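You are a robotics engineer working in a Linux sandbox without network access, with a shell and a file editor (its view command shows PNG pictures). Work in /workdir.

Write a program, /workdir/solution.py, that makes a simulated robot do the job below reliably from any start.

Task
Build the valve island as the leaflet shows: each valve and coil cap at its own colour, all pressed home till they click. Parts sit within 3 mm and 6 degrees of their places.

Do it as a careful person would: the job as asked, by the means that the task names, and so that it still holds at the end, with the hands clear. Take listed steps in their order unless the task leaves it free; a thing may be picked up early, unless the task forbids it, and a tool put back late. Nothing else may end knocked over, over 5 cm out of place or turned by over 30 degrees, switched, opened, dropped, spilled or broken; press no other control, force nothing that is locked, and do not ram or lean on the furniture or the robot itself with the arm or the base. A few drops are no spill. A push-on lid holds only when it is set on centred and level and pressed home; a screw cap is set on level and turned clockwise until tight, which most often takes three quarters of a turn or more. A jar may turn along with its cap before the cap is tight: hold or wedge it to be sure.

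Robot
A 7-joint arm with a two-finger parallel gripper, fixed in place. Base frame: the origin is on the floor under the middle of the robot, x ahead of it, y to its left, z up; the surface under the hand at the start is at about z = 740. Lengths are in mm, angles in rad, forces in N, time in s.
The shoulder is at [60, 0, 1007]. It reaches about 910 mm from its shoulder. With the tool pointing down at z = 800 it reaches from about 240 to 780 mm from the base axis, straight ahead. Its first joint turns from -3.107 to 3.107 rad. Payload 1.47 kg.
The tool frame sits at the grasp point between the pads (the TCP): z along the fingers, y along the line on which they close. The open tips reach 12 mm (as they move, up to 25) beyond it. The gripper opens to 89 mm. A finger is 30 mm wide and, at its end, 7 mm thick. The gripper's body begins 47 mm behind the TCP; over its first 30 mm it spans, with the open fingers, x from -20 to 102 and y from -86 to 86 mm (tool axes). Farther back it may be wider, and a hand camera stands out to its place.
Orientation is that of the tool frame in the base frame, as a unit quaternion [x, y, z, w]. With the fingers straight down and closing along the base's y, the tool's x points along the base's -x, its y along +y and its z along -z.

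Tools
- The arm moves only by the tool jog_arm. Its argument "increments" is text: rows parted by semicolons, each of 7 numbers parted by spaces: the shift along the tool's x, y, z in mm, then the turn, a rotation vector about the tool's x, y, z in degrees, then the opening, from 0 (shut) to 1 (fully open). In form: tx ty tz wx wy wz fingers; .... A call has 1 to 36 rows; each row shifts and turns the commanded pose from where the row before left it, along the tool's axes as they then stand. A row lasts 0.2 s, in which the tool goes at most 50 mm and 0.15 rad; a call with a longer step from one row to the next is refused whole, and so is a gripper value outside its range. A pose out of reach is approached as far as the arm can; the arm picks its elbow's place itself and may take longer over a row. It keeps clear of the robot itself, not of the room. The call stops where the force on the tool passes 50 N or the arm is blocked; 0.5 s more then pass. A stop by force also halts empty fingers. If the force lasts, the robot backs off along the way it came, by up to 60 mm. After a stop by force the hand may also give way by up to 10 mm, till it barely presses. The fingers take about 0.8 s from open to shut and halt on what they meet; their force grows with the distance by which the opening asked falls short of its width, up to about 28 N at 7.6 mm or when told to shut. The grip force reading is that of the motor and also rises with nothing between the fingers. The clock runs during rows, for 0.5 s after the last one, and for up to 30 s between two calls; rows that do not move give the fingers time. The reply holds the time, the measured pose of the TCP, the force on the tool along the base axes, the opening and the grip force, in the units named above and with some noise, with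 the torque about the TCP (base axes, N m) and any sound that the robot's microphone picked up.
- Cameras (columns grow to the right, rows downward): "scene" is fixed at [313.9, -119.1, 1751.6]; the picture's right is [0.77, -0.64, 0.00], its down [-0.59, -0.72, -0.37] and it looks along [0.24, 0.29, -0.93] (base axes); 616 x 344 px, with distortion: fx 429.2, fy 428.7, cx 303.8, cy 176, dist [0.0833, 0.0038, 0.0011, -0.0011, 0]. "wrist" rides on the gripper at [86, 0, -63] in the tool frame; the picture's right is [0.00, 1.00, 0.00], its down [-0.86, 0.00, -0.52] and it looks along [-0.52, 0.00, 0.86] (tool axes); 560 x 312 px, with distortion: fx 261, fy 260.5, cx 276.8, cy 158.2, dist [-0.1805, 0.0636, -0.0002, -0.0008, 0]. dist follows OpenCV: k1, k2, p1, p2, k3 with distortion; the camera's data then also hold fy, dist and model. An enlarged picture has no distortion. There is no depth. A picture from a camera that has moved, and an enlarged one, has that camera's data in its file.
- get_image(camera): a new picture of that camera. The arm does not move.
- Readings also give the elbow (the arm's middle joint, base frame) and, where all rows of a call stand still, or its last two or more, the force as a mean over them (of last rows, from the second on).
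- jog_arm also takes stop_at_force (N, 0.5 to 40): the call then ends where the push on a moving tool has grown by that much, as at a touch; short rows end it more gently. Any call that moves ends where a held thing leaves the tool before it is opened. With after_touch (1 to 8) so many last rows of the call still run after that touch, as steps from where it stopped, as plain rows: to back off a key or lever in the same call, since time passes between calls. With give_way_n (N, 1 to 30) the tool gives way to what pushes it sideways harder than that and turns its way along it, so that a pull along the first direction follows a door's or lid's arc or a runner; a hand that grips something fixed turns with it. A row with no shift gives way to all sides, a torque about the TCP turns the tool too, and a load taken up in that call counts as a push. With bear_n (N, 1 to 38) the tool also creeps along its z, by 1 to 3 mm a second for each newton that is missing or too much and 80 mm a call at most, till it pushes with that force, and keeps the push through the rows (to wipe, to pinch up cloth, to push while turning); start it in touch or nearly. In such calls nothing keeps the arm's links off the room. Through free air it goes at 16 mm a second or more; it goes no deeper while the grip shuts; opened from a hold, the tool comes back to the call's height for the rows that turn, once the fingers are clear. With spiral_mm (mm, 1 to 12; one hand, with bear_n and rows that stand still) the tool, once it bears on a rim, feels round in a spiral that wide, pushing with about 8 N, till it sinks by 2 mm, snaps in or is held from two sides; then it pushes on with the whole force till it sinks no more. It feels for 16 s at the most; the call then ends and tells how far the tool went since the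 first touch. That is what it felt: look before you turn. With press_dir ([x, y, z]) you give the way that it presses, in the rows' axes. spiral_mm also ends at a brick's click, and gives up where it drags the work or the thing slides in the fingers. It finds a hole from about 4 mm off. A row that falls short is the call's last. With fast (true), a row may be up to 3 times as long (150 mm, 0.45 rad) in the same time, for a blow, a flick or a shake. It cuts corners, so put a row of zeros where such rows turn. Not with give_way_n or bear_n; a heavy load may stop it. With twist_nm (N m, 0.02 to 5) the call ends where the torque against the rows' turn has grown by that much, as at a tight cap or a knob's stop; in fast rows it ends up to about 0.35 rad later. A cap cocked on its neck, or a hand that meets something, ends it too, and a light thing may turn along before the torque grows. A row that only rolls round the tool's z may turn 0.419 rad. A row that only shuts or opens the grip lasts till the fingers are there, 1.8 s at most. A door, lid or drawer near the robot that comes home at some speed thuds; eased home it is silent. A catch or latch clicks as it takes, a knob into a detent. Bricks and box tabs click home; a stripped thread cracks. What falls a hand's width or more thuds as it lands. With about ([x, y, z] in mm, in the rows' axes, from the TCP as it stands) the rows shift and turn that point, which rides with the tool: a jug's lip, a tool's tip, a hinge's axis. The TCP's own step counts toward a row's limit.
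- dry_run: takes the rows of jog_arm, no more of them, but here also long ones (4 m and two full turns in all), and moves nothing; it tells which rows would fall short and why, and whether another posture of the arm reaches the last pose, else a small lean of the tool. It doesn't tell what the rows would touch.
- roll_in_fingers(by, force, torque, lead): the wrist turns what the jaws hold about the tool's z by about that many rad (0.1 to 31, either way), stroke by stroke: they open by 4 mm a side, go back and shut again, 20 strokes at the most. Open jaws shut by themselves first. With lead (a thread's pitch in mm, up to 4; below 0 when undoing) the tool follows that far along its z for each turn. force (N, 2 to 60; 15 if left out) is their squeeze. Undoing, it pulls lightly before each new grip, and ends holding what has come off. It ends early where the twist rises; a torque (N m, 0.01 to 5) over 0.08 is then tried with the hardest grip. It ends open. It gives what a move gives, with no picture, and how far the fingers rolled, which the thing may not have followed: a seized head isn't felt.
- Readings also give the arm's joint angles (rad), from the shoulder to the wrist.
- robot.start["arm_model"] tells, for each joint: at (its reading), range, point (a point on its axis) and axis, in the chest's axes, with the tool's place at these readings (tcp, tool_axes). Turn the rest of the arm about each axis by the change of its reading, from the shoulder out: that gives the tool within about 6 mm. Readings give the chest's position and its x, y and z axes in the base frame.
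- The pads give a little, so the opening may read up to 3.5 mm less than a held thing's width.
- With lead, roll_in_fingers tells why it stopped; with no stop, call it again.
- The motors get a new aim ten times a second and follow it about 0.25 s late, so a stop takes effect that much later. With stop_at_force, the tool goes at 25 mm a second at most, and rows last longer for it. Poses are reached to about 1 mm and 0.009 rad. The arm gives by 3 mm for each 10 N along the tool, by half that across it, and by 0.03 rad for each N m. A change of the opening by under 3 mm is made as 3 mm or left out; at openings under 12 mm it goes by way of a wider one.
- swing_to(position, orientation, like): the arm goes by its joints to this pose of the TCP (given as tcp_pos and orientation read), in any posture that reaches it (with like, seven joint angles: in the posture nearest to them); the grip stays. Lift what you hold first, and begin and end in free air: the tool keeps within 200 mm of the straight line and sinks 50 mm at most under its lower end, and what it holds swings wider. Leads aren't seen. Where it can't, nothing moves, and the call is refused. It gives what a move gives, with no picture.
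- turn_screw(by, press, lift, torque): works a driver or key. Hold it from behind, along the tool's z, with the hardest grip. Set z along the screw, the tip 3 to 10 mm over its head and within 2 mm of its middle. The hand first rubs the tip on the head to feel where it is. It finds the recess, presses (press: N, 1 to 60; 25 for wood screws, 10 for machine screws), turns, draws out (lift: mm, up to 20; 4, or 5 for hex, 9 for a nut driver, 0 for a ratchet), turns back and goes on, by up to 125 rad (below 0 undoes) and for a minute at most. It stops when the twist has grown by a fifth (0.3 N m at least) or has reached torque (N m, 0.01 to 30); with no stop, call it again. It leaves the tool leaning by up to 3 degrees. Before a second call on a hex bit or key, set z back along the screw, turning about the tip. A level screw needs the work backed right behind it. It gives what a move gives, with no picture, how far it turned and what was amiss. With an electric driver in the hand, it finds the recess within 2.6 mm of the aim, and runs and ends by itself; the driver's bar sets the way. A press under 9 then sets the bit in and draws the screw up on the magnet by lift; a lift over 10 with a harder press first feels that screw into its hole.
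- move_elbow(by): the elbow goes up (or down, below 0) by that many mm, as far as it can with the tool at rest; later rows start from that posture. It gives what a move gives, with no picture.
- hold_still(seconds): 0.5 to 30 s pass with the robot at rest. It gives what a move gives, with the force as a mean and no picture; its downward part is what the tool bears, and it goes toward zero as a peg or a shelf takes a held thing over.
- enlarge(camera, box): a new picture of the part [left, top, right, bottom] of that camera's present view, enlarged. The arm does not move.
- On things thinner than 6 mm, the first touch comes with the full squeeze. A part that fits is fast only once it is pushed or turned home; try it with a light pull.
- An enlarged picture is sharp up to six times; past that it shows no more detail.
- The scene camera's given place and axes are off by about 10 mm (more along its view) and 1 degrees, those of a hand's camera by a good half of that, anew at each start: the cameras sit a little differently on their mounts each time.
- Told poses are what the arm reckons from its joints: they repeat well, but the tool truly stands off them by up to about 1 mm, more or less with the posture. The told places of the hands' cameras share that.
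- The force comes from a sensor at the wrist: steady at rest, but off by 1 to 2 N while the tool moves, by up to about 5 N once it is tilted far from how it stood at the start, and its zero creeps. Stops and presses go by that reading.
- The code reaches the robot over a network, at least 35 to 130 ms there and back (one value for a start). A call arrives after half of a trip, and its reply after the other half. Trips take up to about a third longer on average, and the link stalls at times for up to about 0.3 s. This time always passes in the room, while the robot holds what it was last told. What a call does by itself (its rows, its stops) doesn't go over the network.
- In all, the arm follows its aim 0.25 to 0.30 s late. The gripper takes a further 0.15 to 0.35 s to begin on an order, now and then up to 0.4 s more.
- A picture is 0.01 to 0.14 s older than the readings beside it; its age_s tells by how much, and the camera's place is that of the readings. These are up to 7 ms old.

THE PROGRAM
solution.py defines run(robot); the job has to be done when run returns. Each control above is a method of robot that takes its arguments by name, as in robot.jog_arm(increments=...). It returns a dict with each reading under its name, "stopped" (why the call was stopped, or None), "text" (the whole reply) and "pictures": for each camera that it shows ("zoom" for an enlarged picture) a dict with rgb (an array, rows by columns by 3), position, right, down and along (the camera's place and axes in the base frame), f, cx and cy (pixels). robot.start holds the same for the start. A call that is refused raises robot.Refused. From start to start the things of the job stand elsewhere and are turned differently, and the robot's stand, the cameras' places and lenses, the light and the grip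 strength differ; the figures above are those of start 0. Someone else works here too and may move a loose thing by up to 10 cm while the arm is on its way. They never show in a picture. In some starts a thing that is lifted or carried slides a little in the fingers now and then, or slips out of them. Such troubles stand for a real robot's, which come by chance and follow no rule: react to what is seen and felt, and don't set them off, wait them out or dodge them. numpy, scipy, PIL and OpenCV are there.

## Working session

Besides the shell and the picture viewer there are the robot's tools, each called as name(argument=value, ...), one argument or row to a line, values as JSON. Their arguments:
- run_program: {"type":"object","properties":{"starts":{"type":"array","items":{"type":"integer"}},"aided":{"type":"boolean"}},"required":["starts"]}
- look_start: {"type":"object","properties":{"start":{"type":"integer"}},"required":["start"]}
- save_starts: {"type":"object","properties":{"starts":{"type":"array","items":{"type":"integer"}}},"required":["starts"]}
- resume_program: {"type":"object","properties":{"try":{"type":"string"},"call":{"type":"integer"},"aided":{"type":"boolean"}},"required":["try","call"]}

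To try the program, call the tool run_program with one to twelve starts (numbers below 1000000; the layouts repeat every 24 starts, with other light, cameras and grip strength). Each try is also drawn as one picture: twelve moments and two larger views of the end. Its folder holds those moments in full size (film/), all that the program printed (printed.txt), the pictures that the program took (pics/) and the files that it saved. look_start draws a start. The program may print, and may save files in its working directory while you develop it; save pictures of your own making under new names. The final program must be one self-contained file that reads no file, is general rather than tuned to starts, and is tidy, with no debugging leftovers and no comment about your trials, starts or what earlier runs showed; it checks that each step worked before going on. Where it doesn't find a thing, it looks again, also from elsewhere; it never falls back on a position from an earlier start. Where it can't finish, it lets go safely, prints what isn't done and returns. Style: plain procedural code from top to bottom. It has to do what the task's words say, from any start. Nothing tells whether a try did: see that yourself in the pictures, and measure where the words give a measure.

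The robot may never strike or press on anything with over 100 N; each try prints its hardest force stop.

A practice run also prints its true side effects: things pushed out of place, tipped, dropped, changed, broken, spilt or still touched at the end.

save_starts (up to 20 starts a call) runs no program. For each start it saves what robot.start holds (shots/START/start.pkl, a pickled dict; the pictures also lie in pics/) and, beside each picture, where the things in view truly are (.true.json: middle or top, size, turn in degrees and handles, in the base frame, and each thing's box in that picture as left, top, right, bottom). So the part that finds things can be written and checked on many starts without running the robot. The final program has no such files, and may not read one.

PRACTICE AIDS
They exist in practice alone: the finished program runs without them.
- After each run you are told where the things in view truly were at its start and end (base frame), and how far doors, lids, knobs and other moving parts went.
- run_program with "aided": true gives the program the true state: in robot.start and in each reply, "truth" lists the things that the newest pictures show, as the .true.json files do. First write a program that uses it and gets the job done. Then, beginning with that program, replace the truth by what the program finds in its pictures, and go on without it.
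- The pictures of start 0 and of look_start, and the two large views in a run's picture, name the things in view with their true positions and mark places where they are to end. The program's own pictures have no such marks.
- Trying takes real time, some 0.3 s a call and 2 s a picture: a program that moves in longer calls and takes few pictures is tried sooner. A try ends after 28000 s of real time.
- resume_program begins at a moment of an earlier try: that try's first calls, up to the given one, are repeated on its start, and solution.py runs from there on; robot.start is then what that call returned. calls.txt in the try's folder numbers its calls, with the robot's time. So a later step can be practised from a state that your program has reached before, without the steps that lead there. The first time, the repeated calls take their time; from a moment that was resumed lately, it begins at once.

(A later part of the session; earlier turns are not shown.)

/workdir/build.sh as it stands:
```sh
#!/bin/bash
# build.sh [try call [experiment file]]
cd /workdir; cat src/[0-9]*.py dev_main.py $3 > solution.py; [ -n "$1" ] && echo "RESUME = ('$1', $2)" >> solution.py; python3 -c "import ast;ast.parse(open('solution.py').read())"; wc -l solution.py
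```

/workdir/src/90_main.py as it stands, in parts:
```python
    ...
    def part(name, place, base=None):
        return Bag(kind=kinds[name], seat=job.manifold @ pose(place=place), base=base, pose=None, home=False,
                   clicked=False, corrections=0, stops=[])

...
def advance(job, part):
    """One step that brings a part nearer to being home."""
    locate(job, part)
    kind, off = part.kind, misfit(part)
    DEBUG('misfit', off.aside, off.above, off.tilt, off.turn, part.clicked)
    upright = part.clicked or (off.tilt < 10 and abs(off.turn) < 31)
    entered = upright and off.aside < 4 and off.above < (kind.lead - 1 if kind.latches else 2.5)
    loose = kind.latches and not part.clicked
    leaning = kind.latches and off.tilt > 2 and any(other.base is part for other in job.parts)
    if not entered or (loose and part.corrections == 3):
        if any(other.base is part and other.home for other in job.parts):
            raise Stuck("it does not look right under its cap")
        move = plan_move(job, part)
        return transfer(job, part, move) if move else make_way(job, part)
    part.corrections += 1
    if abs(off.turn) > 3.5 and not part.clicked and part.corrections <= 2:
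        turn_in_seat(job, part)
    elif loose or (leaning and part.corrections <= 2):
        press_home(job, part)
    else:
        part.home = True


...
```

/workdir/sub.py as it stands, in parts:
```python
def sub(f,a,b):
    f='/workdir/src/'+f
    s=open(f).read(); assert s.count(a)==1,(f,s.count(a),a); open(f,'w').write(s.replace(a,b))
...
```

```bash
cd /workdir && cat src/80_handle.py dev_main.py
```

```text
# ---------------------------------------------------------------- looking at parts

def refresh(job):
    job.room = room_of(job, placed_parts(job))


def survey(job, views):
    """Finds all loose parts anew in these pictures of the work place."""
    for part in job.parts:
        part.pose = part.pose if part.home else None
    find_missing(job, views, search_points(job))
    refresh(job)
    DEBUG('survey', job)


def survey_again(job):
    set_gap(job, FULL_GAP)
    shift = job.random.uniform(-35, 35, 3)
    survey(job, [develop(job, view) for _ in stations_over(job, shift) for view in quarters(job)])


def views_around(job, part):
    """Close pictures of a part from three sides, as far apart as the arm and the things around allow."""
    point = carry(part.pose, part.kind.form.middle)
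    lean, bearing, roll = grid((20, 35, 48), np.arange(0, 360, 30) + job.random.uniform(0, 30), (0, 90, 180, 270)).T
    sights = unit(heading(bearing) * np.tan(np.radians(lean))[:, None] + Z)
    goals = poses_to_look(job, point + 280 * sights, point, bearing + roll)
    others = room_of(job, placed_parts(job, without=part))
    blocked = intrusion(others, pose(frame_along(sights, X), point), np.arange(18, 280, 4)[:, None] * Z, BARE) > 0
    joints, costs = postures(job, job.room, goals)
    costs += 1.5 * blocked + np.where(intrusion(job.room, goals, outline_points(job), SWING) < 0, 0, np.inf)
    views, apart = [], np.full(len(goals), 0.6)
    for _ in range(8):
        k = np.argmax(2.5 * apart - costs - 0.2 * np.abs(joints - job.joints).max(1))
        if len(views) == 3 or np.isinf(costs[k]):
            break
        costs[k] = np.inf
        with suppress(Stuck):
            travel(job, goals[k], joints[k])
            views.append(develop(job, photograph_of(job, point, part.kind.form.radius + 14)))
            imagine(job, views[-1], placed_parts(job, without=part))
            apart = np.minimum(apart if len(views) > 1 else 1.1, np.linalg.norm(sights - sights[k], axis=1))
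    return views


def inspect(job, part):
    """Measures a part's pose from close by; it is None if the part is no longer there."""
    kind, views = part.kind, views_around(job, part)
    if not views:
        raise Stuck("the camera cannot get a look at it")
    fits = [settle(job, kind, part.pose, views), fit_at(job, kind, carry(part.pose, kind.middle), views)]
    best = max(fits, key=lambda fit: fit.score)
    DEBUG('inspect', job, part, views, best)
    part.pose = best.pose if convincing(best) else None
    axis = best.pose[:3, 2]
    lies_on_hexagon = len(kind.twins) == 6 and abs(axis[2] + 0.07) < 0.09
    if part.pose is not None and (kind.round or lies_on_hexagon):
        part.pose = pose(frame_along(axis, np.cross(Z, axis)), part.pose[:3, 3])
    refresh(job)


def glance(job, part, placed, loose):
    """A part's pose as one picture from the hand's place shows it, or None if it doesn't show it there.

    One picture tells little of depth, so the pose stays close to the given one unless the part has clearly moved.
    Then it is fitted with the stiffness given as loose.
    """
    kind, middle = part.kind, carry(placed, part.kind.form.middle)
    view = develop(job, photograph_of(job, middle, kind.form.radius + 6))
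    imagine(job, view, placed_parts(job, without=part))
    stiff = np.diag([8] * 3 + [2e4] * 3)
    near = judge(kind, fit_edges(kind.form, placed, [view], (1.5, 1.2, 1, 0.8), stiff), [view])
    far = judge(kind, fit_edges(kind.form, placed, [view], (7, 5, 4, 3, 2, 1.5, 1.2, 1, 0.8), loose), [view])
    apart = project(view, carry(far.pose, kind.hull)) - project(view, carry(near.pose, kind.hull))
    apart = np.linalg.norm(apart, axis=1).mean() * np.linalg.norm(view.pose[:3, 3] - middle) / view.f
    best = far if apart > 1 and far.edges > near.edges + 0.05 and far.score > near.score else near
    DEBUG('glance', job, part, [view], best, placed, near, far)
    return best.pose if best.colours > 0.4 and best.edges > 0.3 else None


# ---------------------------------------------------------------- taking and leaving parts

def move_gently(job, goal, guard=6):
    if np.abs(goal - job.aim).max() > 0.01 and not glide(job, goal, guard):
        raise Stuck("the hand met something, or lost what it held")


def come_over(job, tool, height):
    """Brings the hand to a height over a tool pose."""
    way = way_out(job, tool, outline_points(job))
    if way is None:
        raise Stuck("the pose is out of reach")
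    travel(job, way.entry, way.joints)
    move_gently(job, way.above)
    move_gently(job, shifted(tool, height * Z))


def rise(job):
    way = way_out(job, job.aim, outline_points(job))
    for goal in (way.above, way.entry) if way else (shifted(job.aim, 90 * Z),):
        move_gently(job, goal, guard=25)


def height_over(job, tool):
    return job.tool[2, 3] - tool[2, 3]


def grip(job, part, move):
    """Brings the fingers round a part and shuts them."""
    set_gap(job, move.opening)
    job.attempt = move.start @ move.grip
    come_over(job, job.attempt, 22)
    seen = glance(job, part, part.pose, np.diag([1] * 3 + [1e3] * 3))
    shift = None if seen is None else carry(seen, part.kind.middle) - carry(part.pose, part.kind.middle)
    if shift is None or np.linalg.norm(shift) > 4:
        raise Stuck("the part is not where it was")
    tool = shifted(job.attempt, shift * [1, 1, 0])
    move_gently(job, shifted(tool, 20 * Z))
    if not (glide(job, shifted(tool, 6 * Z), guard=4, row=3) and glide(job, tool, guard=3, row=1.5)):
        DEBUG('touched at', height_over(job, tool))
        if height_over(job, tool) > 2.5:
            raise Stuck("the fingers met something")
        glide(job, shifted(job.aim, 0.7 * Z))
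    slack = step_between(tool, job.tool) * [1, 0, 1, 0, 1, 0]
    set_gap(job, 0)
    DEBUG('grip', job, part, move, slack)
    if not -4 < job.gap - move.width < (6 if move.target is None else 2.8):
        set_gap(job, move.opening)
        raise Stuck("the fingers did not close on the part as they should")
    job.held, job.in_hand, job.release_gap = part, inverse(nudged(move.grip, slack)), move.opening
    job.taken_from, part.pose = part.pose, None
    refresh(job)


def look_in_hand(job):
    """Measures how the part sits in the fingers; it can only have slid along the pads."""
    axis = job.in_hand[1, :3]
    along = np.outer(axis, axis)
    stiffness = np.block([[0.3 * np.eye(3) + 50 * along, 0 * along], [0 * along, 100 * np.eye(3) + 2e4 * (np.eye(3) - along)]])
    seen = glance(job, job.held, job.tool @ job.in_hand, stiffness)
    if seen is None:
        raise Stuck("the part has shifted in the fingers")
    job.in_hand = inverse(job.tool) @ seen


def carry_over(job, target, height):
    """Brings the held part to a height over a pose, and gives the tool pose that puts it there."""
    job.attempt = target @ inverse(job.in_hand)
    come_over(job, job.attempt, height + 12)
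    look_in_hand(job)
    kind, tool = job.held.kind, target @ inverse(job.in_hand)
    width = np.array([job.gap + 2])
    job.release_gap = min(FULL_GAP, np.ceil(openings_for(kind, target, tool[None], width)[0] / 2) * 2)
    hand = hand_shape(width[0] // 3 * 3, job.release_gap)
    if intrusion(job.room, tool[None], hand.points, BARE)[0] > 2:
        raise Stuck("the part has slid too far in the fingers")
    move_gently(job, shifted(tool, height * Z))
    return tool


def let_go(job):
    """Opens the fingers and rises."""
    part = job.held
    set_gap(job, job.release_gap)
    part.pose, job.held = job.tool @ job.in_hand, None
    refresh(job)
    rise(job)


def set_down(job, target):
    tool = carry_over(job, target, 5)
    glide(job, shifted(tool, -7 * Z), guard=2.5, row=1)
    DEBUG('set down at', height_over(job, tool))
    let_go(job)


def lower_and_leave(job):
    """Lowers the held part till it touches something, and lets go."""
    glide(job, shifted(job.aim, (job.manifold[2, 3] - MANIFOLD_HEIGHT + 8 - job.aim[2, 3]) * Z), guard=3, row=4)
    job.release_gap = min(FULL_GAP, job.gap + 25)
    let_go(job)


def set_aside(job):
    """Sets the held part down on a free spot of the table, however it sits in the fingers."""
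    spot = free_spot(job, job.room)[:3, 3]
    goals = pose(frame_along(-Z, heading(np.arange(0, 360, 45))), spot + Z * tip_reach(job.gap))
    job.attempt = goals[(postures(job, job.room, goals)[1] + failure_costs(job, goals)).argmin()]
    come_over(job, job.attempt, 70)
    lower_and_leave(job)


def put_back(job):
    come_over(job, job.taken_from @ inverse(job.in_hand), 30)
    glide(job, shifted(job.aim, -32 * Z), guard=3, row=2)
    let_go(job)


# ---------------------------------------------------------------- seating parts

def push(job, limit, floor):
    """Presses straight down by small steps, till a click, a force or a height of the tool is reached.

    A loaded arm bends outward, so each step draws inward, gives way to any force from the side and turns the tool back.
    """
    upright, inward = job.tool[:3, :3], -unit(job.tool[:3, 3] * [1, 1, 0])
    for _ in range(20):
        force = job.force - job.idle_force
        if job.pressed.clicked or force[2] > limit or job.tool[2, 3] < floor:
            break
        depth = min(3.5, 0.7 * (limit - force[2]) + 0.8)
        step = np.clip(force * [0.16, 0.16, 0], -1, 1) + depth * (0.25 * inward - Z)
        glide(job, pose(upright @ job.tool[:3, :3].T @ job.aim[:3, :3], job.aim[:3, 3] + step))
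        DEBUG('push', job, upright, floor)


def ease(job):
    """Takes the load off the arm."""
    glide(job, job.tool)


def feel_for_hole(job):
    jog(job, np.zeros((3, 6)), bear_n=10, spiral_mm=4, press_dir=(-job.tool[2, :3]).round(4).tolist())
    job.aim = job.tool


def insert(job, target):
    """Lowers the held part into its seat and presses it there."""
    part, kind = job.held, job.held.kind
    tool = carry_over(job, target, kind.lead + 3)
    job.pressed, job.idle_force, floor = part, job.force, tool[2, 3] - 2.5
    for _ in range(3):
        glide(job, shifted(tool, -2 * Z), guard=3.5, row=2)
        DEBUG('lowered', job, tool)
        if kind.latches:
            push(job, 18, floor)
        before = height_over(job, tool)
        if part.clicked or before < (kind.lead - 3 if kind.latches else 3):
            break
        ease(job)
        feel_for_hole(job)
        DEBUG('felt', job, tool)
        if kind.latches or height_over(job, tool) > before - 2:
            break
        tool = shifted(job.tool, -height_over(job, tool) * Z)
    entered = height_over(job, tool) < kind.lead - 2.5
    if entered:
        push(job, 38 if kind.latches else 12, floor)
    DEBUG('pressed', job, tool)
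    ease(job)
    if not (entered or part.clicked):
        raise Stuck("the part did not go into its seat")
    let_go(job)


def withstands_pull(job):
    """Whether the held part stays where it is under a light pull."""
    idle = job.force[2]
    for _ in range(5):
        glide(job, shifted(job.aim, Z))
        if idle - job.force[2] > 3.2:
            ease(job)
            return True
    return False


def turn_in_seat(job, part):
    """Turns a part about its upright axis till it stands as in the leaflet."""
    move = plan_lift(job, part)
    if move is None:
        raise Stuck("there is no room to turn it")
    angle, axis = misfit(part).turn, part.pose[:3, 3]
    grip(job, part, move)
    back = turn(Z, -angle)
    glide(job, pose(back, axis - back @ axis) @ job.aim)
    DEBUG('turned', angle, job.force, job.reply['torque'])
    let_go(job)


def press_home(job, part):
    """Presses on a part's top with the shut fingertips."""
    corners = part.kind.form.corners
    top = corners[corners[:, 2] > corners[:, 2].max() - 0.2].mean(0)
    goals = pose(frame_along(-Z, heading(np.arange(0, 360, 30))), carry(part.pose, top) + Z * tip_reach(0))
    others = room_of(job, placed_parts(job, without=part))
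    costs = postures(job, others, goals)[1] + crowding(others, goals, 0, 0)
    if np.isinf(costs.min()):
        raise Stuck("there is no room to press")
    set_gap(job, 0)
    come_over(job, goals[costs.argmin()], 6)
    job.pressed, job.idle_force = part, job.force
    glide(job, shifted(job.aim, -9 * Z), guard=3, row=1.5)
    push(job, 42, carry(part.seat, top)[2] + tip_reach(0) - 4)
    ease(job)
    DEBUG('top press', job, goals[costs.argmin()])
    rise(job)


def misfit(part):
    """How far a part is from its seat: aside and above in mm, its tilt and its turn in degrees."""
    kind, offset = part.kind, inverse(part.seat) @ part.pose
    shift, pitch = carry(offset, kind.middle) - kind.middle, 360 / len(kind.twins)
    angle = 0 if kind.round else (bearing_of(offset[:3, 0]) + pitch / 2) % pitch - pitch / 2
    return Bag(aside=np.hypot(*shift[:2]), above=shift[2], tilt=np.degrees(np.arccos(min(offset[2, 2], 1))), turn=angle)

import pickle, time, traceback, copy
LOG = open('log.txt', 'w'); REC = []; SPY = [None]; T0 = time.time()
def tname(n): return {'coil':'solenoid coil','elbow':'inlet elbow','silencer':'bronze silencer'}.get(n,n.replace(' cap',' coil cap'))
def vs(kind, P):
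    T = [t for t in SPY[0].truth if t['name'] == tname(kind.name)]
    if P is None or not T: return ''
    c = carry(P, kind.middle if kind.name == 'coil' else kind.form.middle); t = min(T, key=lambda t: np.linalg.norm(c - t['centre']))
    return f"err{(c - t['centre']).round(1)} tilt {np.degrees(np.arccos(P[2,2].clip(-1,1))):.0f}/{t['tilt']} yaw {bearing_of(P[:3,0]):.0f}/{t['yaw']:.0f}"
def short(r): return ' ; '.join(l for l in r['text'].split('\n') if not l.startswith(('clock','tcp_pos','orient','contact_f','mean f','torque','finger_','joint','elbow','chest')))[:200]
def leanof(T): return round(float(np.degrees(np.arccos(-T[2,2].clip(-1,1)))))
def deg(s): return np.r_[s[:3], np.degrees(s[3:])].round(1)
def DEBUG(tag, *a):
    np.set_printoptions(suppress=True, linewidth=200)
    if tag == 'cal': return
    if tag == 'state':
        job = a[0]; st = {k: v for k, v in vars(job).items() if k not in ('robot', 'parts', 'room', 'cal', 'reply', 'standing', 'ground', 'foreign', 'fixtures')}
        REC.append(Bag(tag=tag, call=SPY[0].n, job=copy.deepcopy(st), parts=[{k: v for k, v in vars(p).items() if k not in ('kind', 'fit', 'base', 'seat')} for p in job.parts])); return
    if tag == 'survey':
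        job = a[0]; s = 'missing ' + str([p.kind.name for p in job.parts if p.pose is None])
        REC.append(Bag(tag=tag, call=SPY[0].n, manifold=job.manifold, fixtures=job.fixtures, foreign=np.packbits(job.foreign), balance=job.balance, arm=job.arm, lens=job.lens, parts=[(p.kind.name, p.pose) for p in job.parts]))
    elif tag in ('inspect', 'glance'):
        job, part, views, best = a[:4]
        s = f'{part.kind.name} n{len(views)} c{best.colours:.2f} e{best.edges:.2f} {vs(part.kind, best.pose)}'
        if tag == 'glance': s += f' near {a[5].edges:.2f} far {a[6].edges:.2f} moved {deg(step_between(job.tool, best.pose @ inverse(a[4]) @ job.tool))}' + (' FAR' if best is a[6] else '')
        REC.append(Bag(tag=tag, call=SPY[0].n, name=part.kind.name, pose=best.pose, before=a[4] if a[4:] else part.pose, truth=list(SPY[0].truth), index=[p is part for p in job.parts].index(True), parts=[(p.kind.name, p.pose) for p in job.parts], held=job.held is not None,
                       views=[Bag(png=cv2.imencode('.jpg', v.rgb[..., ::-1], [1, 97, cv2.IMWRITE_JPEG_SAMPLING_FACTOR, cv2.IMWRITE_JPEG_SAMPLING_FACTOR_444])[1], f=v.f, centre=v.centre, pose=v.pose, tool=v.tool, gap=v.gap) for v in views]))
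    elif tag == 'move':
        job, part, m = a; s = f'{part.kind.name} cost {m.cost:.1f} axis {m.grip[:3,1].round(1)} lean {leanof(m.start@m.grip)}/{None if m.target is None else leanof(m.target@m.grip)} w{m.width:.1f} open {m.opening} way {m.way} at {carry(inverse(job.manifold), m.start[:3,3]).round()}'
        REC.append(Bag(tag=tag, call=SPY[0].n, name=part.kind.name, move=m))
    elif tag == 'grip':
        job, part, m, slack = a; s = f'gap {job.gap} for {m.width:.1f} slack {deg(slack)} F{job.reply["contact_force"]}'
    elif tag == 'push':
        job, up, floor = a; s = f'h {job.tool[2,3]-floor:.1f} xy {job.tool[:2,3].round(1)} d {(job.aim[:3,3]-job.tool[:3,3]).round(1)} F{(job.force-job.idle_force).round(1)} T{job.reply["torque"]} rot {np.degrees(Rotation.from_matrix(job.tool[:3,:3] @ up.T).as_rotvec()).round(1)}'
    elif tag in ('lowered', 'pressed', 'top press', 'felt'):
        job, tool = a; s = f'{(job.manifold[:3,:3].T @ (job.tool[:3,3] - tool[:3,3])).round(1)} F{job.reply["contact_force"]} gap {job.gap} {short(job.reply)}'
    else: s = ' '.join(str(np.round(x, 1) if isinstance(x, (float, np.ndarray)) else x) for x in a)
    LOG.write(f'[{SPY[0].n} {time.time()-T0:.0f}s] {tag}: {s}\n'); LOG.flush()
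_print = print
def print(*a): _print(*a); DEBUG('PRINT', *a)
class Spy:
    def __init__(s, r): s.r = r; s.truth = []; s.n = 0
    def __getattr__(s, n):
        a = getattr(s.r, n)
        if n in ('start', 'Refused'): return a
        def f(**k):
            out = a(**k); s.n += 1
            t = out.get('truth')
            if t and n == 'enlarge': s.truth = t['things'] if isinstance(t, dict) else t
            if n != 'enlarge' and (out.get('stopped') or 'heard' in out['text']): DEBUG('  reply', n, out.get('contact_force'), short(out))
            return out
        return f
def restore(robot):
    old = pickle.load(open(f'/workdir/runs/{RESUME[0]}/rec.pkl', 'rb'))
    S = [e for e in old if e.tag == 'survey'][0]; st = [e for e in old if e.tag == 'state' and e.call == RESUME[1]][0]; REC.append(S)
    job = Bag(robot=robot, **st.job); robot.n = RESUME[1]; job.fixtures = S.fixtures
    job.foreign = np.unpackbits(S.foreign)[:np.prod(MAP_SIZE)].reshape(MAP_SIZE).astype(bool)
    note_heights(job)
    job.parts = list_parts(job)
    for p, q in zip(job.parts, st.parts): vars(p).update(q)
    refresh(job)
    return job
_run = globals().get('run')
def run(robot):
    SPY[0] = robot = Spy(robot)
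    try:
        if 'RESUME' in globals():
            job = restore(robot); globals().get('experiment', assemble)(job)
        else: _run(robot)
    except Exception:
        print(traceback.format_exc())
    pickle.dump(REC, open('rec.pkl', 'wb'))
```

```bash
cd /workdir && python3 - <<'E'
from sub import *
sub('src/90_main.py', "upright = part.clicked or (off.tilt < 10 and abs(off.turn) < 31)", "upright = part.clicked or (off.tilt < (20 if kind.round else 10) and abs(off.turn) < 31)")
E
grep -n "upright = " src/90_main.py; cat sub.py; ./build.sh; cat sm.py
```

```text
92:    upright = part.clicked or (off.tilt < 10 and abs(off.turn) < 31)
def sub(f,a,b):
    f='/workdir/src/'+f
    s=open(f).read(); assert s.count(a)==1,(f,s.count(a),a); open(f,'w').write(s.replace(a,b))
def between(f,a,b,new):
    f='/workdir/src/'+f
    s=open(f).read(); i=s.index(a); j=s.index(b,i+1) if b else len(s); open(f,'w').write(s[:i]+new+s[j:])
1923 solution.py
import sys,re,glob
# one line per part step
for d in sorted(sum((glob.glob(f'/workdir/runs/{a}*') for a in sys.argv[1:]),[])):
    print('==',d.split('/')[-1]); line=''; lastF=''
    for l in open(d+'/log.txt'):
        m=re.match(r'\[(\d+) \d+s\] *([^:]*): ?(.*)',l.strip())
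        if not m: continue
        n,tag,s=m.groups()
        if tag=='move':
            w=re.match(r'(.*) cost (\S+) axis .* lean (\S+) w(\S+) .* way (\d+)',s)
            line+=f' |{n} {"".join(x[:3] for x in w[1].split())} {w[3]}'+('' if w[5]=='0' else '*')
        elif tag=='push': lastF=re.search(r'F\[(.*?)\]',s)[1].split()[-1]
        elif tag=='felt': line+=' felt'
        elif tag in('pressed','top press'): line+=(' TOP' if tag[0]=='t' else ' ')+f'{float(lastF or 0):.0f}N'; lastF=''
        elif tag=='reply' and 'heard' in s: line+=' '+s.split('heard: ')[1].split(' ;')[0].replace('snap','!')
        elif tag=='reply' and 'left the tool' in s: line+=' LOST'
        elif tag=='glance' and 'FAR' in s: line+=' FAR'
        elif tag=='turned': line+=' turn'+s.split()[0]
        elif tag=='survey': line+=f' survey{n}'+s[8:].replace('[]','')
        elif tag=='PRINT': line+=f' <<{n} {s.split(": ")[-1][:22]}>>'
    print(line)Traceback (most recent call last):
  File "<stdin>", line 2, in <module>
  File "/workdir/sub.py", line 3, in sub
    s=open(f).read(); assert s.count(a)==1,(f,s.count(a),a); open(f,'w').write(s.replace(a,b))
      ~~~~^^^
FileNotFoundError: [Errno 2] No such file or directory: '/workdir/src/src/90_main.py'
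```

```bash
cd /workdir && python3 - <<'E'
from sub import *
sub('90_main.py', "upright = part.clicked or (off.tilt < 10 and abs(off.turn) < 31)", "upright = part.clicked or (off.tilt < (20 if kind.round else 10) and abs(off.turn) < 31)")
E
grep -n "upright = " src/90_main.py; ./build.sh
```

```text
92:    upright = part.clicked or (off.tilt < (20 if kind.round else 10) and abs(off.turn) < 31)
1923 solution.py
```

run_program(
  starts=[49,55,56,57,58,61],
  aided=true,
)

```text
start 49: the program ran to its end; ended at 1317 s after 855 calls; force stops 0; side effects: none; picture: runs/032_start49/film.png
truly, at the start (base frame, mm): solenoid coil middle [577.0, -407.0, 762.0], turned 4.0 degrees; solenoid coil middle [505.0, -441.0, 762.0], turned -12.0 degrees; solenoid coil middle [582.0, -508.0, 752.0], turned 114.0 degrees; solenoid coil middle [511.0, -524.0, 762.0], turned -123.0 degrees; green valve middle [827.0, 58.0, 763.0], turned 42.0 degrees; green coil cap middle [463.0, -343.0, 756.0], turned -140.0 degrees; blue valve middle [699.0, -81.0, 752.0], turned -94.0 degrees; blue coil cap middle [465.0, -396.0, 756.0], turned -96.0 degrees; red valve middle [884.0, -41.0, 787.0], turned -127.0 degrees; red coil cap middle [428.0, -429.0, 756.0], turned 156.0 degrees; yellow valve middle [828.0, -137.0, 762.0], turned -127.0 degrees; yellow coil cap middle [474.0, -268.0, 749.0], turned -31.0 degrees; bronze silencer middle [502.0, -229.0, 747.0], turned -120.0 degrees; bronze silencer middle [331.0, -402.0, 747.0], turned -125.0 degrees; inlet elbow middle [531.0, -144.0, 749.0], turned 141.0 degrees; stop tube middle [291.0, -504.0, 759.0], turned -135.0 degrees
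truly, at the end (base frame, mm): solenoid coil middle [634.0, -267.0, 813.0], turned -135.0 degrees; solenoid coil middle [602.0, -299.0, 813.0], turned -132.0 degrees; solenoid coil middle [696.0, -205.0, 813.0], turned -135.0 degrees; solenoid coil middle [665.0, -236.0, 813.0], turned -136.0 degrees; green valve middle [689.0, -198.0, 799.0], turned -135.0 degrees; green coil cap middle [696.0, -205.0, 834.0], turned 173.0 degrees; blue valve middle [657.0, -229.0, 799.0], turned -135.0 degrees; blue coil cap middle [664.0, -236.0, 834.0], turned -29.0 degrees; red valve middle [626.0, -260.0, 799.0], turned -135.0 degrees; red coil cap middle [633.0, -267.0, 834.0], turned -108.0 degrees; yellow valve middle [595.0, -291.0, 799.0], turned -135.0 degrees; yellow coil cap middle [602.0, -299.0, 834.0], turned -67.0 degrees; bronze silencer middle [554.0, -309.0, 780.0], turned 105.0 degrees; bronze silencer middle [578.0, -333.0, 780.0], turned 165.0 degrees; inlet elbow middle [717.0, -162.0, 781.0], turned -135.0 degrees; coil board middle [482.0, -403.0, 750.0], turned -137.0 degrees
The valve island is built.

start 55: the program ran to its end; ended at 1171 s after 785 calls; force stops 0; side effects: none; picture: runs/032_start55/film.png
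truly, at the start (base frame, mm): solenoid coil middle [716.0, 126.0, 753.0], turned 64.0 degrees; solenoid coil middle [619.0, -68.0, 762.0], turned 10.0 degrees; solenoid coil middle [699.0, 24.0, 757.0], turned -106.0 degrees; solenoid coil middle [771.0, -135.0, 753.0], turned 111.0 degrees; green valve middle [418.0, 442.0, 752.0], turned 170.0 degrees; green coil cap middle [550.0, -41.0, 756.0], turned -80.0 degrees; blue valve middle [450.0, 343.0, 753.0], turned -118.0 degrees; blue coil cap middle [576.0, -90.0, 756.0], turned -124.0 degrees; red valve middle [593.0, 518.0, 756.0], turned 90.0 degrees; red coil cap middle [567.0, -139.0, 756.0], turned -80.0 degrees; yellow valve middle [637.0, 359.0, 761.0], turned -109.0 degrees; yellow coil cap middle [522.0, 207.0, 749.0], turned -59.0 degrees; bronze silencer middle [418.0, 264.0, 747.0], turned -7.0 degrees; bronze silencer middle [406.0, 130.0, 747.0], turned -174.0 degrees; inlet elbow middle [659.0, 518.0, 758.0], turned -175.0 degrees; stop tube middle [512.0, -250.0, 759.0], turned -90.0 degrees
truly, at the end (base frame, mm): solenoid coil middle [587.0, 159.0, 813.0], turned -90.0 degrees; solenoid coil middle [587.0, 115.0, 813.0], turned -90.0 degrees; solenoid coil middle [587.0, 203.0, 813.0], turned -91.0 degrees; solenoid coil middle [587.0, 247.0, 813.0], turned -90.0 degrees; green valve middle [577.0, 247.0, 799.0], turned -90.0 degrees; green coil cap middle [587.0, 247.0, 834.0], turned -56.0 degrees; blue valve middle [577.0, 203.0, 799.0], turned -90.0 degrees; blue coil cap middle [587.0, 203.0, 834.0], turned -107.0 degrees; red valve middle [577.0, 159.0, 799.0], turned -90.0 degrees; red coil cap middle [587.0, 159.0, 834.0], turned -17.0 degrees; yellow valve middle [577.0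, 115.0, 799.0], turned -90.0 degrees; yellow coil cap middle [587.0, 115.0, 834.0], turned -28.0 degrees; bronze silencer middle [594.0, 73.0, 780.0], turned -150.0 degrees; bronze silencer middle [560.0, 73.0, 780.0], turned 150.0 degrees; inlet elbow middle [572.0, 293.0, 781.0], turned -90.0 degrees; coil board middle [590.0, -85.0, 750.0], turned -80.0 degrees
coil: the fingers did not close on the part as they should
The valve island is built.

start 56: the program ran to its end; ended at 1415 s after 899 calls; force stops 1, the hardest at 50 N; side effects: none; picture: runs/032_start56/film.png
truly, at the start (base frame, mm): solenoid coil middle [608.0, 65.0, 762.0], turned 90.0 degrees; solenoid coil middle [617.0, 9.0, 762.0], turned -90.0 degrees; solenoid coil middle [652.0, 149.0, 752.0], turned -128.0 degrees; solenoid coil middle [812.0, 56.0, 753.0], turned 27.0 degrees; green valve middle [469.0, 583.0, 762.0], turned 165.0 degrees; green coil cap middle [555.0, 95.0, 756.0], turned -90.0 degrees; blue valve middle [409.0, 523.0, 755.0], turned 165.0 degrees; blue coil cap middle [555.0, 45.0, 756.0], turned -90.0 degrees; red valve middle [585.0, 549.0, 764.0], turned 154.0 degrees; red coil cap middle [629.0, -58.0, 747.0], turned -152.0 degrees; yellow valve middle [571.0, 464.0, 766.0], turned -104.0 degrees; yellow coil cap middle [470.0, 230.0, 747.0], turned 146.0 degrees; bronze silencer middle [421.0, 219.0, 747.0], turned 147.0 degrees; bronze silencer middle [726.0, -66.0, 747.0], turned -106.0 degrees; inlet elbow middle [479.0, 314.0, 758.0], turned -118.0 degrees; stop tube middle [512.0, -150.0, 759.0], turned -90.0 degrees
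truly, at the end (base frame, mm): solenoid coil middle [587.0, 215.0, 813.0], turned -90.0 degrees; solenoid coil middle [587.0, 303.0, 813.0], turned -90.0 degrees; solenoid coil middle [587.0, 347.0, 813.0], turned -90.0 degrees; solenoid coil middle [587.0, 259.0, 813.0], turned -90.0 degrees; green valve middle [577.0, 347.0, 799.0], turned -90.0 degrees; green coil cap middle [587.0, 347.0, 834.0], turned -141.0 degrees; blue valve middle [577.0, 303.0, 799.0], turned -90.0 degrees; blue coil cap middle [587.0, 303.0, 834.0], turned -112.0 degrees; red valve middle [577.0, 259.0, 799.0], turned -90.0 degrees; red coil cap middle [587.0, 259.0, 834.0], turned 60.0 degrees; yellow valve middle [577.0, 215.0, 799.0], turned -90.0 degrees; yellow coil cap middle [587.0, 215.0, 834.0], turned 143.0 degrees; bronze silencer middle [560.0, 173.0, 780.0], turned 150.0 degrees; bronze silencer middle [594.0, 173.0, 780.0], turned -150.0 degrees; inlet elbow middle [572.0, 393.0, 781.0], turned -90.0 degrees; coil board middle [587.0, 45.0, 750.0], turned -90.0 degrees
The valve island is built.

start 57: the program ran to its end; ended at 1212 s after 839 calls; force stops 1, the hardest at 50 N; side effects: none; picture: runs/032_start57/film.png
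truly, at the start (base frame, mm): solenoid coil middle [617.0, -19.0, 762.0], turned -90.0 degrees; solenoid coil middle [594.0, -94.0, 762.0], turned -99.0 degrees; solenoid coil middle [715.0, 121.0, 753.0], turned 21.0 degrees; solenoid coil middle [708.0, -90.0, 762.0], turned -159.0 degrees; green valve middle [543.0, 521.0, 757.0], turned 89.0 degrees; green coil cap middle [555.0, -5.0, 756.0], turned -90.0 degrees; blue valve middle [418.0, 425.0, 752.0], turned -1.0 degrees; blue coil cap middle [547.0, -81.0, 756.0], turned 179.0 degrees; red valve middle [632.0, 522.0, 754.0], turned 89.0 degrees; red coil cap middle [547.0, -167.0, 747.0], turned 172.0 degrees; yellow valve middle [616.0, 383.0, 787.0], turned -91.0 degrees; yellow coil cap middle [410.0, 158.0, 747.0], turned -160.0 degrees; bronze silencer middle [515.0, 122.0, 747.0], turned -52.0 degrees; bronze silencer middle [448.0, -34.0, 747.0], turned 38.0 degrees; inlet elbow middle [462.0, 330.0, 749.0], turned 94.0 degrees; coil board middle [587.0, -55.0, 750.0], turned -90.0 degrees
truly, at the end (base frame, mm): solenoid coil middle [587.0, 248.0, 813.0], turned -90.0 degrees; solenoid coil middle [587.0, 159.0, 813.0], turned -90.0 degrees; solenoid coil middle [587.0, 115.0, 813.0], turned -89.0 degrees; solenoid coil middle [587.0, 204.0, 813.0], turned -90.0 degrees; green valve middle [577.0, 247.0, 799.0], turned -90.0 degrees; green coil cap middle [587.0, 247.0, 834.0], turned -77.0 degrees; blue valve middle [577.0, 203.0, 799.0], turned -90.0 degrees; blue coil cap middle [587.0, 203.0, 834.0], turned -86.0 degrees; red valve middle [577.0, 159.0, 799.0], turned -90.0 degrees; red coil cap middle [587.0, 159.0, 834.0], turned 129.0 degrees; yellow valve middle [577.0, 115.0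, 799.0], turned -90.0 degrees; yellow coil cap middle [587.0, 115.0, 834.0], turned 154.0 degrees; bronze silencer middle [594.0, 73.0, 780.0], turned -89.0 degrees; bronze silencer middle [560.0, 73.0, 780.0], turned 150.0 degrees; inlet elbow middle [572.0, 293.0, 781.0], turned -92.0 degrees; coil board middle [587.0, -55.0, 750.0], turned -90.0 degrees
coil: the part is not where it was
The valve island is built.

start 58: the program ran to its end; ended at 1350 s after 862 calls; force stops 0; side effects: none; picture: runs/032_start58/film.png
truly, at the start (base frame, mm): solenoid coil middle [139.0, -639.0, 762.0], turned -120.0 degrees; solenoid coil middle [59.0, -617.0, 762.0], turned 180.0 degrees; solenoid coil middle [259.0, -676.0, 753.0], turned -161.0 degrees; solenoid coil middle [73.0, -665.0, 762.0], turned -37.0 degrees; green valve middle [556.0, -452.0, 760.0], turned 88.0 degrees; green coil cap middle [132.0, -533.0, 756.0], turned 153.0 degrees; blue valve middle [424.0, -489.0, 752.0], turned -84.0 degrees; blue coil cap middle [66.0, -411.0, 747.0], turned -10.0 degrees; red valve middle [549.0, -590.0, 771.0], turned -9.0 degrees; red coil cap middle [-17.0, -627.0, 747.0], turned 121.0 degrees; yellow valve middle [378.0, -646.0, 754.0], turned -90.0 degrees; yellow coil cap middle [145.0, -497.0, 756.0], turned 180.0 degrees; bronze silencer middle [191.0, -699.0, 747.0], turned -75.0 degrees; bronze silencer middle [100.0, -781.0, 747.0], turned -7.0 degrees; inlet elbow middle [502.0, -431.0, 749.0], turned -98.0 degrees; coil board middle [95.0, -587.0, 750.0], turned 180.0 degrees
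truly, at the end (base frame, mm): solenoid coil middle [352.0, -587.0, 813.0], turned 179.0 degrees; solenoid coil middle [397.0, -587.0, 813.0], turned -180.0 degrees; solenoid coil middle [309.0, -587.0, 813.0], turned -180.0 degrees; solenoid coil middle [265.0, -587.0, 813.0], turned 180.0 degrees; green valve middle [397.0, -577.0, 799.0], turned 180.0 degrees; green coil cap middle [397.0, -587.0, 834.0], turned -134.0 degrees; blue valve middle [353.0, -577.0, 799.0], turned 180.0 degrees; blue coil cap middle [353.0, -587.0, 834.0], turned 36.0 degrees; red valve middle [309.0, -577.0, 799.0], turned 180.0 degrees; red coil cap middle [309.0, -587.0, 834.0], turned 51.0 degrees; yellow valve middle [265.0, -577.0, 799.0], turned -180.0 degrees; yellow coil cap middle [265.0, -587.0, 834.0], turned 142.0 degrees; bronze silencer middle [223.0, -560.0, 780.0], turned 59.0 degrees; bronze silencer middle [223.0, -594.0, 780.0], turned 120.0 degrees; inlet elbow middle [443.0, -572.0, 781.0], turned 180.0 degrees; coil board middle [95.0, -587.0, 750.0], turned 180.0 degrees
elbow: the pose is out of reach
The valve island is built.

start 61: the program ran to its end; ended at 1358 s after 896 calls; force stops 0; side effects: none; picture: runs/032_start61/film.png
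truly, at the start (base frame, mm): solenoid coil middle [530.0, -484.0, 758.0], turned 10.0 degrees; solenoid coil middle [482.0, -543.0, 762.0], turned 21.0 degrees; solenoid coil middle [537.0, -564.0, 762.0], turned -135.0 degrees; solenoid coil middle [427.0, -669.0, 753.0], turned -70.0 degrees; green valve middle [610.0, 13.0, 752.0], turned 144.0 degrees; green coil cap middle [445.0, -472.0, 756.0], turned 173.0 degrees; blue valve middle [559.0, -101.0, 755.0], turned -138.0 degrees; blue coil cap middle [424.0, -502.0, 756.0], turned -135.0 degrees; red valve middle [744.0, -84.0, 787.0], turned 78.0 degrees; red coil cap middle [282.0, -525.0, 747.0], turned 82.0 degrees; yellow valve middle [667.0, -190.0, 761.0], turned -166.0 degrees; yellow coil cap middle [507.0, -323.0, 747.0], turned 90.0 degrees; bronze silencer middle [461.0, -272.0, 747.0], turned -175.0 degrees; bronze silencer middle [620.0, -483.0, 747.0], turned 43.0 degrees; inlet elbow middle [771.0, -232.0, 749.0], turned -85.0 degrees; valve board middle [704.0, -109.0, 750.0], turned -138.0 degrees
truly, at the end (base frame, mm): solenoid coil middle [661.0, -311.0, 813.0], turned -135.0 degrees; solenoid coil middle [630.0, -342.0, 813.0], turned -135.0 degrees; solenoid coil middle [598.0, -373.0, 813.0], turned -136.0 degrees; solenoid coil middle [567.0, -404.0, 813.0], turned -135.0 degrees; green valve middle [653.0, -304.0, 799.0], turned -135.0 degrees; green coil cap middle [660.0, -311.0, 834.0], turned 140.0 degrees; blue valve middle [622.0, -335.0, 799.0], turned -135.0 degrees; blue coil cap middle [629.0, -342.0, 834.0], turned -119.0 degrees; red valve middle [591.0, -366.0, 799.0], turned -135.0 degrees; red coil cap middle [598.0, -374.0, 834.0], turned -75.0 degrees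; yellow valve middle [560.0, -397.0, 799.0], turned -135.0 degrees; yellow coil cap middle [567.0, -404.0, 834.0], turned -96.0 degrees; bronze silencer middle [518.0, -415.0, 780.0], turned 105.0 degrees; bronze silencer middle [542.0, -439.0, 780.0], turned 93.0 degrees; inlet elbow middle [682.0, -268.0, 781.0], turned -137.0 degrees; coil board middle [447.0, -525.0, 750.0], turned -135.0 degrees
yellow valve: no free way leads there
The valve island is built.
```

```bash
cd /workdir && python3 sm.py 032; cat lg.sh
```

```text
== 032_start49
 survey64 |75 greval 19/45 ! 14N |115 bluval 0/0* |137 bluval 29/60 ! 24N |179 redval 45/45 felt ! 19N TOP0N TOP0N |254 yelval 28/15* |277 yelval 44/45 ! 21N |317 coi 15/15* |342 coi 30/60* |367 coi 1/0 14N |400 coi 0/0 felt 14N |436 coi 1/0 felt 12N |475 coi 0/0 felt 12N |511 grecap 3/0 25N ! TOP26N |576 blucap 1/0 ! 17N |612 redcap 2/0 ! 17N |647 yelcap 56/30 FAR ! 15N |687 sil 50/45 ! 11N |723 sil 49/45 ! 20N |766 elb 16/68* |791 elb 61/30 FAR ! 23N <<854 The valve island is bu>>
== 032_start55
 survey64 |70 greval 30/60 ! 18N |109 bluval 28/60 ! 14N |148 redval 23/30* |175 redval 45/45 ! 14N |214 yelval 0/0* |236 yelval 45/45 ! 16N |272 coi 16/15 FAR felt 12N |311 coi 26/0 <<320 the fingers did not cl>> |327 coi 1/0 felt 13N |367 coi 1/0 FAR felt 14N |404 coi 1/0 felt 12N |439 grecap 2/0 ! 21N |475 blucap 1/0 FAR 25N ! TOP30N |537 redcap 1/0 25N ! TOP26N |595 yelcap 17/0 ! 13N |629 sil 50/45 ! 16N |665 sil 49/45 ! 15N |700 elb 45/20* |725 elb 61/30 ! 27N <<784 The valve island is bu>>
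== 032_start56
 survey71 |78 greval 8/0* |101 greval 30/60 ! 20N |140 bluval 35/60 ! 21N |185 redval 16/15* |209 redval 45/45 ! 1N TOP0N TOP0N |278 yelval 7/60 ! 15N |314 coi 1/0* |337 coi 30/60* |362 coi 0/0 14N |395 coi 0/0 13N |427 coi 15/15 felt 13N |464 coi 1/0 12N |498 grecap 2/0 ! 16N |535 blucap 2/0 ! 16N |570 redcap 14/15 ! 18N |606 yelcap 0/0 ! 26N |644 sil 16/16* |671 sil 64/30 ! 22N |706 sil 4/4* |729 sil 49/45 ! 22N |767 elb 30/30* |789 elb 60/21* |814 elb 30/60 24N ! TOP32N <<899 The valve island is bu>>
== 032_start57
 survey64 |73 greval 35/45* |98 greval 29/60 ! 1N |138 bluval 30/60 ! 22N |177 redval 16/30* |202 redval 45/45 FAR ! 14N |238 yelval 0/0 ! 20N |275 coi 0/0 13N |310 coi 0/0 14N |344 coi 0/0 14N |378 coi 15/15 <<382 the part is not where >> survey430 |436 coi 2/0 14N |471 grecap 2/0 ! 23N |508 blucap 2/0 ! 17N |543 redcap 14/15 ! 14N |577 yelcap 1/0 ! 23N |612 sil 49/45 ! 23N |648 sil 4/4* |673 sil 50/45 ! 15N |709 elb 5/6* |732 elb 60/22* |759 elb 44/45 ! 26N turn-13.7 <<838 The valve island is bu>>
== 032_start58
 survey69 |77 greval 8/15* |99 greval 30/60 ! 25N |138 bluval 1/0* |161 bluval 29/60 ! 16N |200 redval 37/30 ! 19N |242 yelval 10/15* |266 yelval 45/45 ! 20N |304 coi 1/0 13N |338 coi 0/0 felt 13N |374 coi 1/0 12N |407 coi 1/0 felt 13N |444 grecap 3/0 ! 14N |479 blucap 0/0 ! 14N |514 redcap 0/0 ! 21N |550 yelcap 2/0 ! 21N |589 sil 41/41* |613 sil 64/30 ! 15N |650 sil 10/11* |676 sil 49/45 felt 20N turn4.0 ! TOP21N |757 elb 16/65* <<769 the pose is out of rea>> |781 elb 16/68* |804 elb 29/60 ! 18N <<862 The valve island is bu>>
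== 032_start61
 survey66 |73 coi 21/0* |97 elb 21/33* |124 greval 30/60 ! 12N |160 bluval 40/60 FAR ! 25N |200 redval 1/0 24N ! |243 yelval 1/0* FAR |267 yelval 30/60 <<268 no free way leads ther>> |274 yelval 45/45 ! 23N |323 coi 1/0 felt 13N |359 coi 1/0 FAR felt 12N |397 coi 14/15 felt 14N |440 coi 28/None |462 coi 3/0 felt 13N |502 grecap 2/0 ! 22N |542 blucap 2/0 24N ! TOP24N |601 redcap 15/15 ! 21N |639 yelcap 1/0 23N ! TOP27N |700 sil 11/11* |724 sil 50/45 ! 26N |767 sil 64/30 ! 16N |809 elb 60/20* FAR |834 elb 32/60 FAR ! 29N <<895 The valve island is bu>>
#!/bin/bash
# lg.sh run [pattern] : compact log
sed -e 's/stopped in row \([0-9]*\): the force on the tool changed by as much as was asked.*/TOUCH\1/; s/; the commanded pose.*//; s/the tool went since the first touch: /went/; s/stopped in row [0-9]*: it sank and bears again, or is held from two sides/SANK/; s/ [0-9]*s\]/]/; s/  reply: jog_arm//; s/  */ /g' runs/$1/log.txt | grep -v "^\[[0-9]*\] \[.*TOUCH[0-9]*$" | cut -c1-200
```

```bash
cd /workdir && grep -n "silencer" runs/032_start61/log.txt | head -40
```

```text
17:[90 184s] shut in: silencer 2.1 2.1
307:[700 885s] inspect: silencer n3 c0.96 e0.53 err[-0.5 -0.5 -0.1] tilt 94/94 yaw -130/43
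309:[700 889s] move: silencer cost 10.0 axis [ 1.  0. -0.] lean 11/11 w15.0 open 22.0 way 2 at [ 84.  94. -24.]
310:[705 897s] glance: silencer n1 c0.97 e0.52 err[-0.7 -0.5 -0.1] tilt 94/94 yaw 43/43 near 0.52 far 0.53 moved [-0.1  0.2 -0.   0.   0.   0. ]
312:[713 909s] glance: silencer n1 c0.95 e0.52 err[-0.2  0.5 -0.3] tilt 94/95 yaw -135/45 near 0.52 far 0.49 moved [-0.1  0.3 -0.1 -0.   0.   0.1]
315:[724 920s] inspect: silencer n3 c0.96 e0.55 err[-0.6 -0.4  0.1] tilt 95/94 yaw -135/45
317:[724 921s] move: silencer cost 6.2 axis [1. 0. 0.] lean 50/45 w13.4 open 22.0 way 0 at [ 144. -242.  -24.]
318:[730 928s] glance: silencer n1 c0.97 e0.59 err[-0.3 -0.1  0.1] tilt 95/94 yaw 45/45 near 0.59 far 0.62 moved [-0.   0.4  0.   0.1  0.  -0. ]
320:[740 943s] glance: silencer n1 c0.89 e0.53 err[-1.5 -0.1  0.6] tilt 0/1 yaw 105/94 near 0.53 far 0.58 moved [-0.   0.1 -0.  -0.   0.   0. ]
335:[761 960s] inspect: silencer n3 c0.94 e0.64 err[ 0.1  0.2 -0.2] tilt 2/0 yaw 154/93
337:[767 965s] inspect: silencer n3 c0.95 e0.57 err[-0.4  0.7 -0.1] tilt 94/94 yaw -2/-175
339:[767 966s] move: silencer cost 5.4 axis [1. 0. 0.] lean 64/30 w13.5 open 22.0 way 0 at [  52. -152.  -24.]
340:[771 970s] glance: silencer n1 c0.97 e0.53 err[-0.3  0.8 -0.1] tilt 94/94 yaw -175/-175 near 0.53 far 0.53 moved [-0.1 -0.1 -0.1 -0.   0.   0. ]
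342:[781 982s] glance: silencer n1 c0.89 e0.50 err[-0.9  0.7 -0.5] tilt 0/2 yaw 105/105 near 0.50 far 0.52 moved [ 0.  -0.1  0.   0.  -0.  -0. ]
353:[802 1001s] inspect: silencer n3 c0.97 e0.63 err[-0.  -0.1 -0.1] tilt 1/0 yaw -77/105
```

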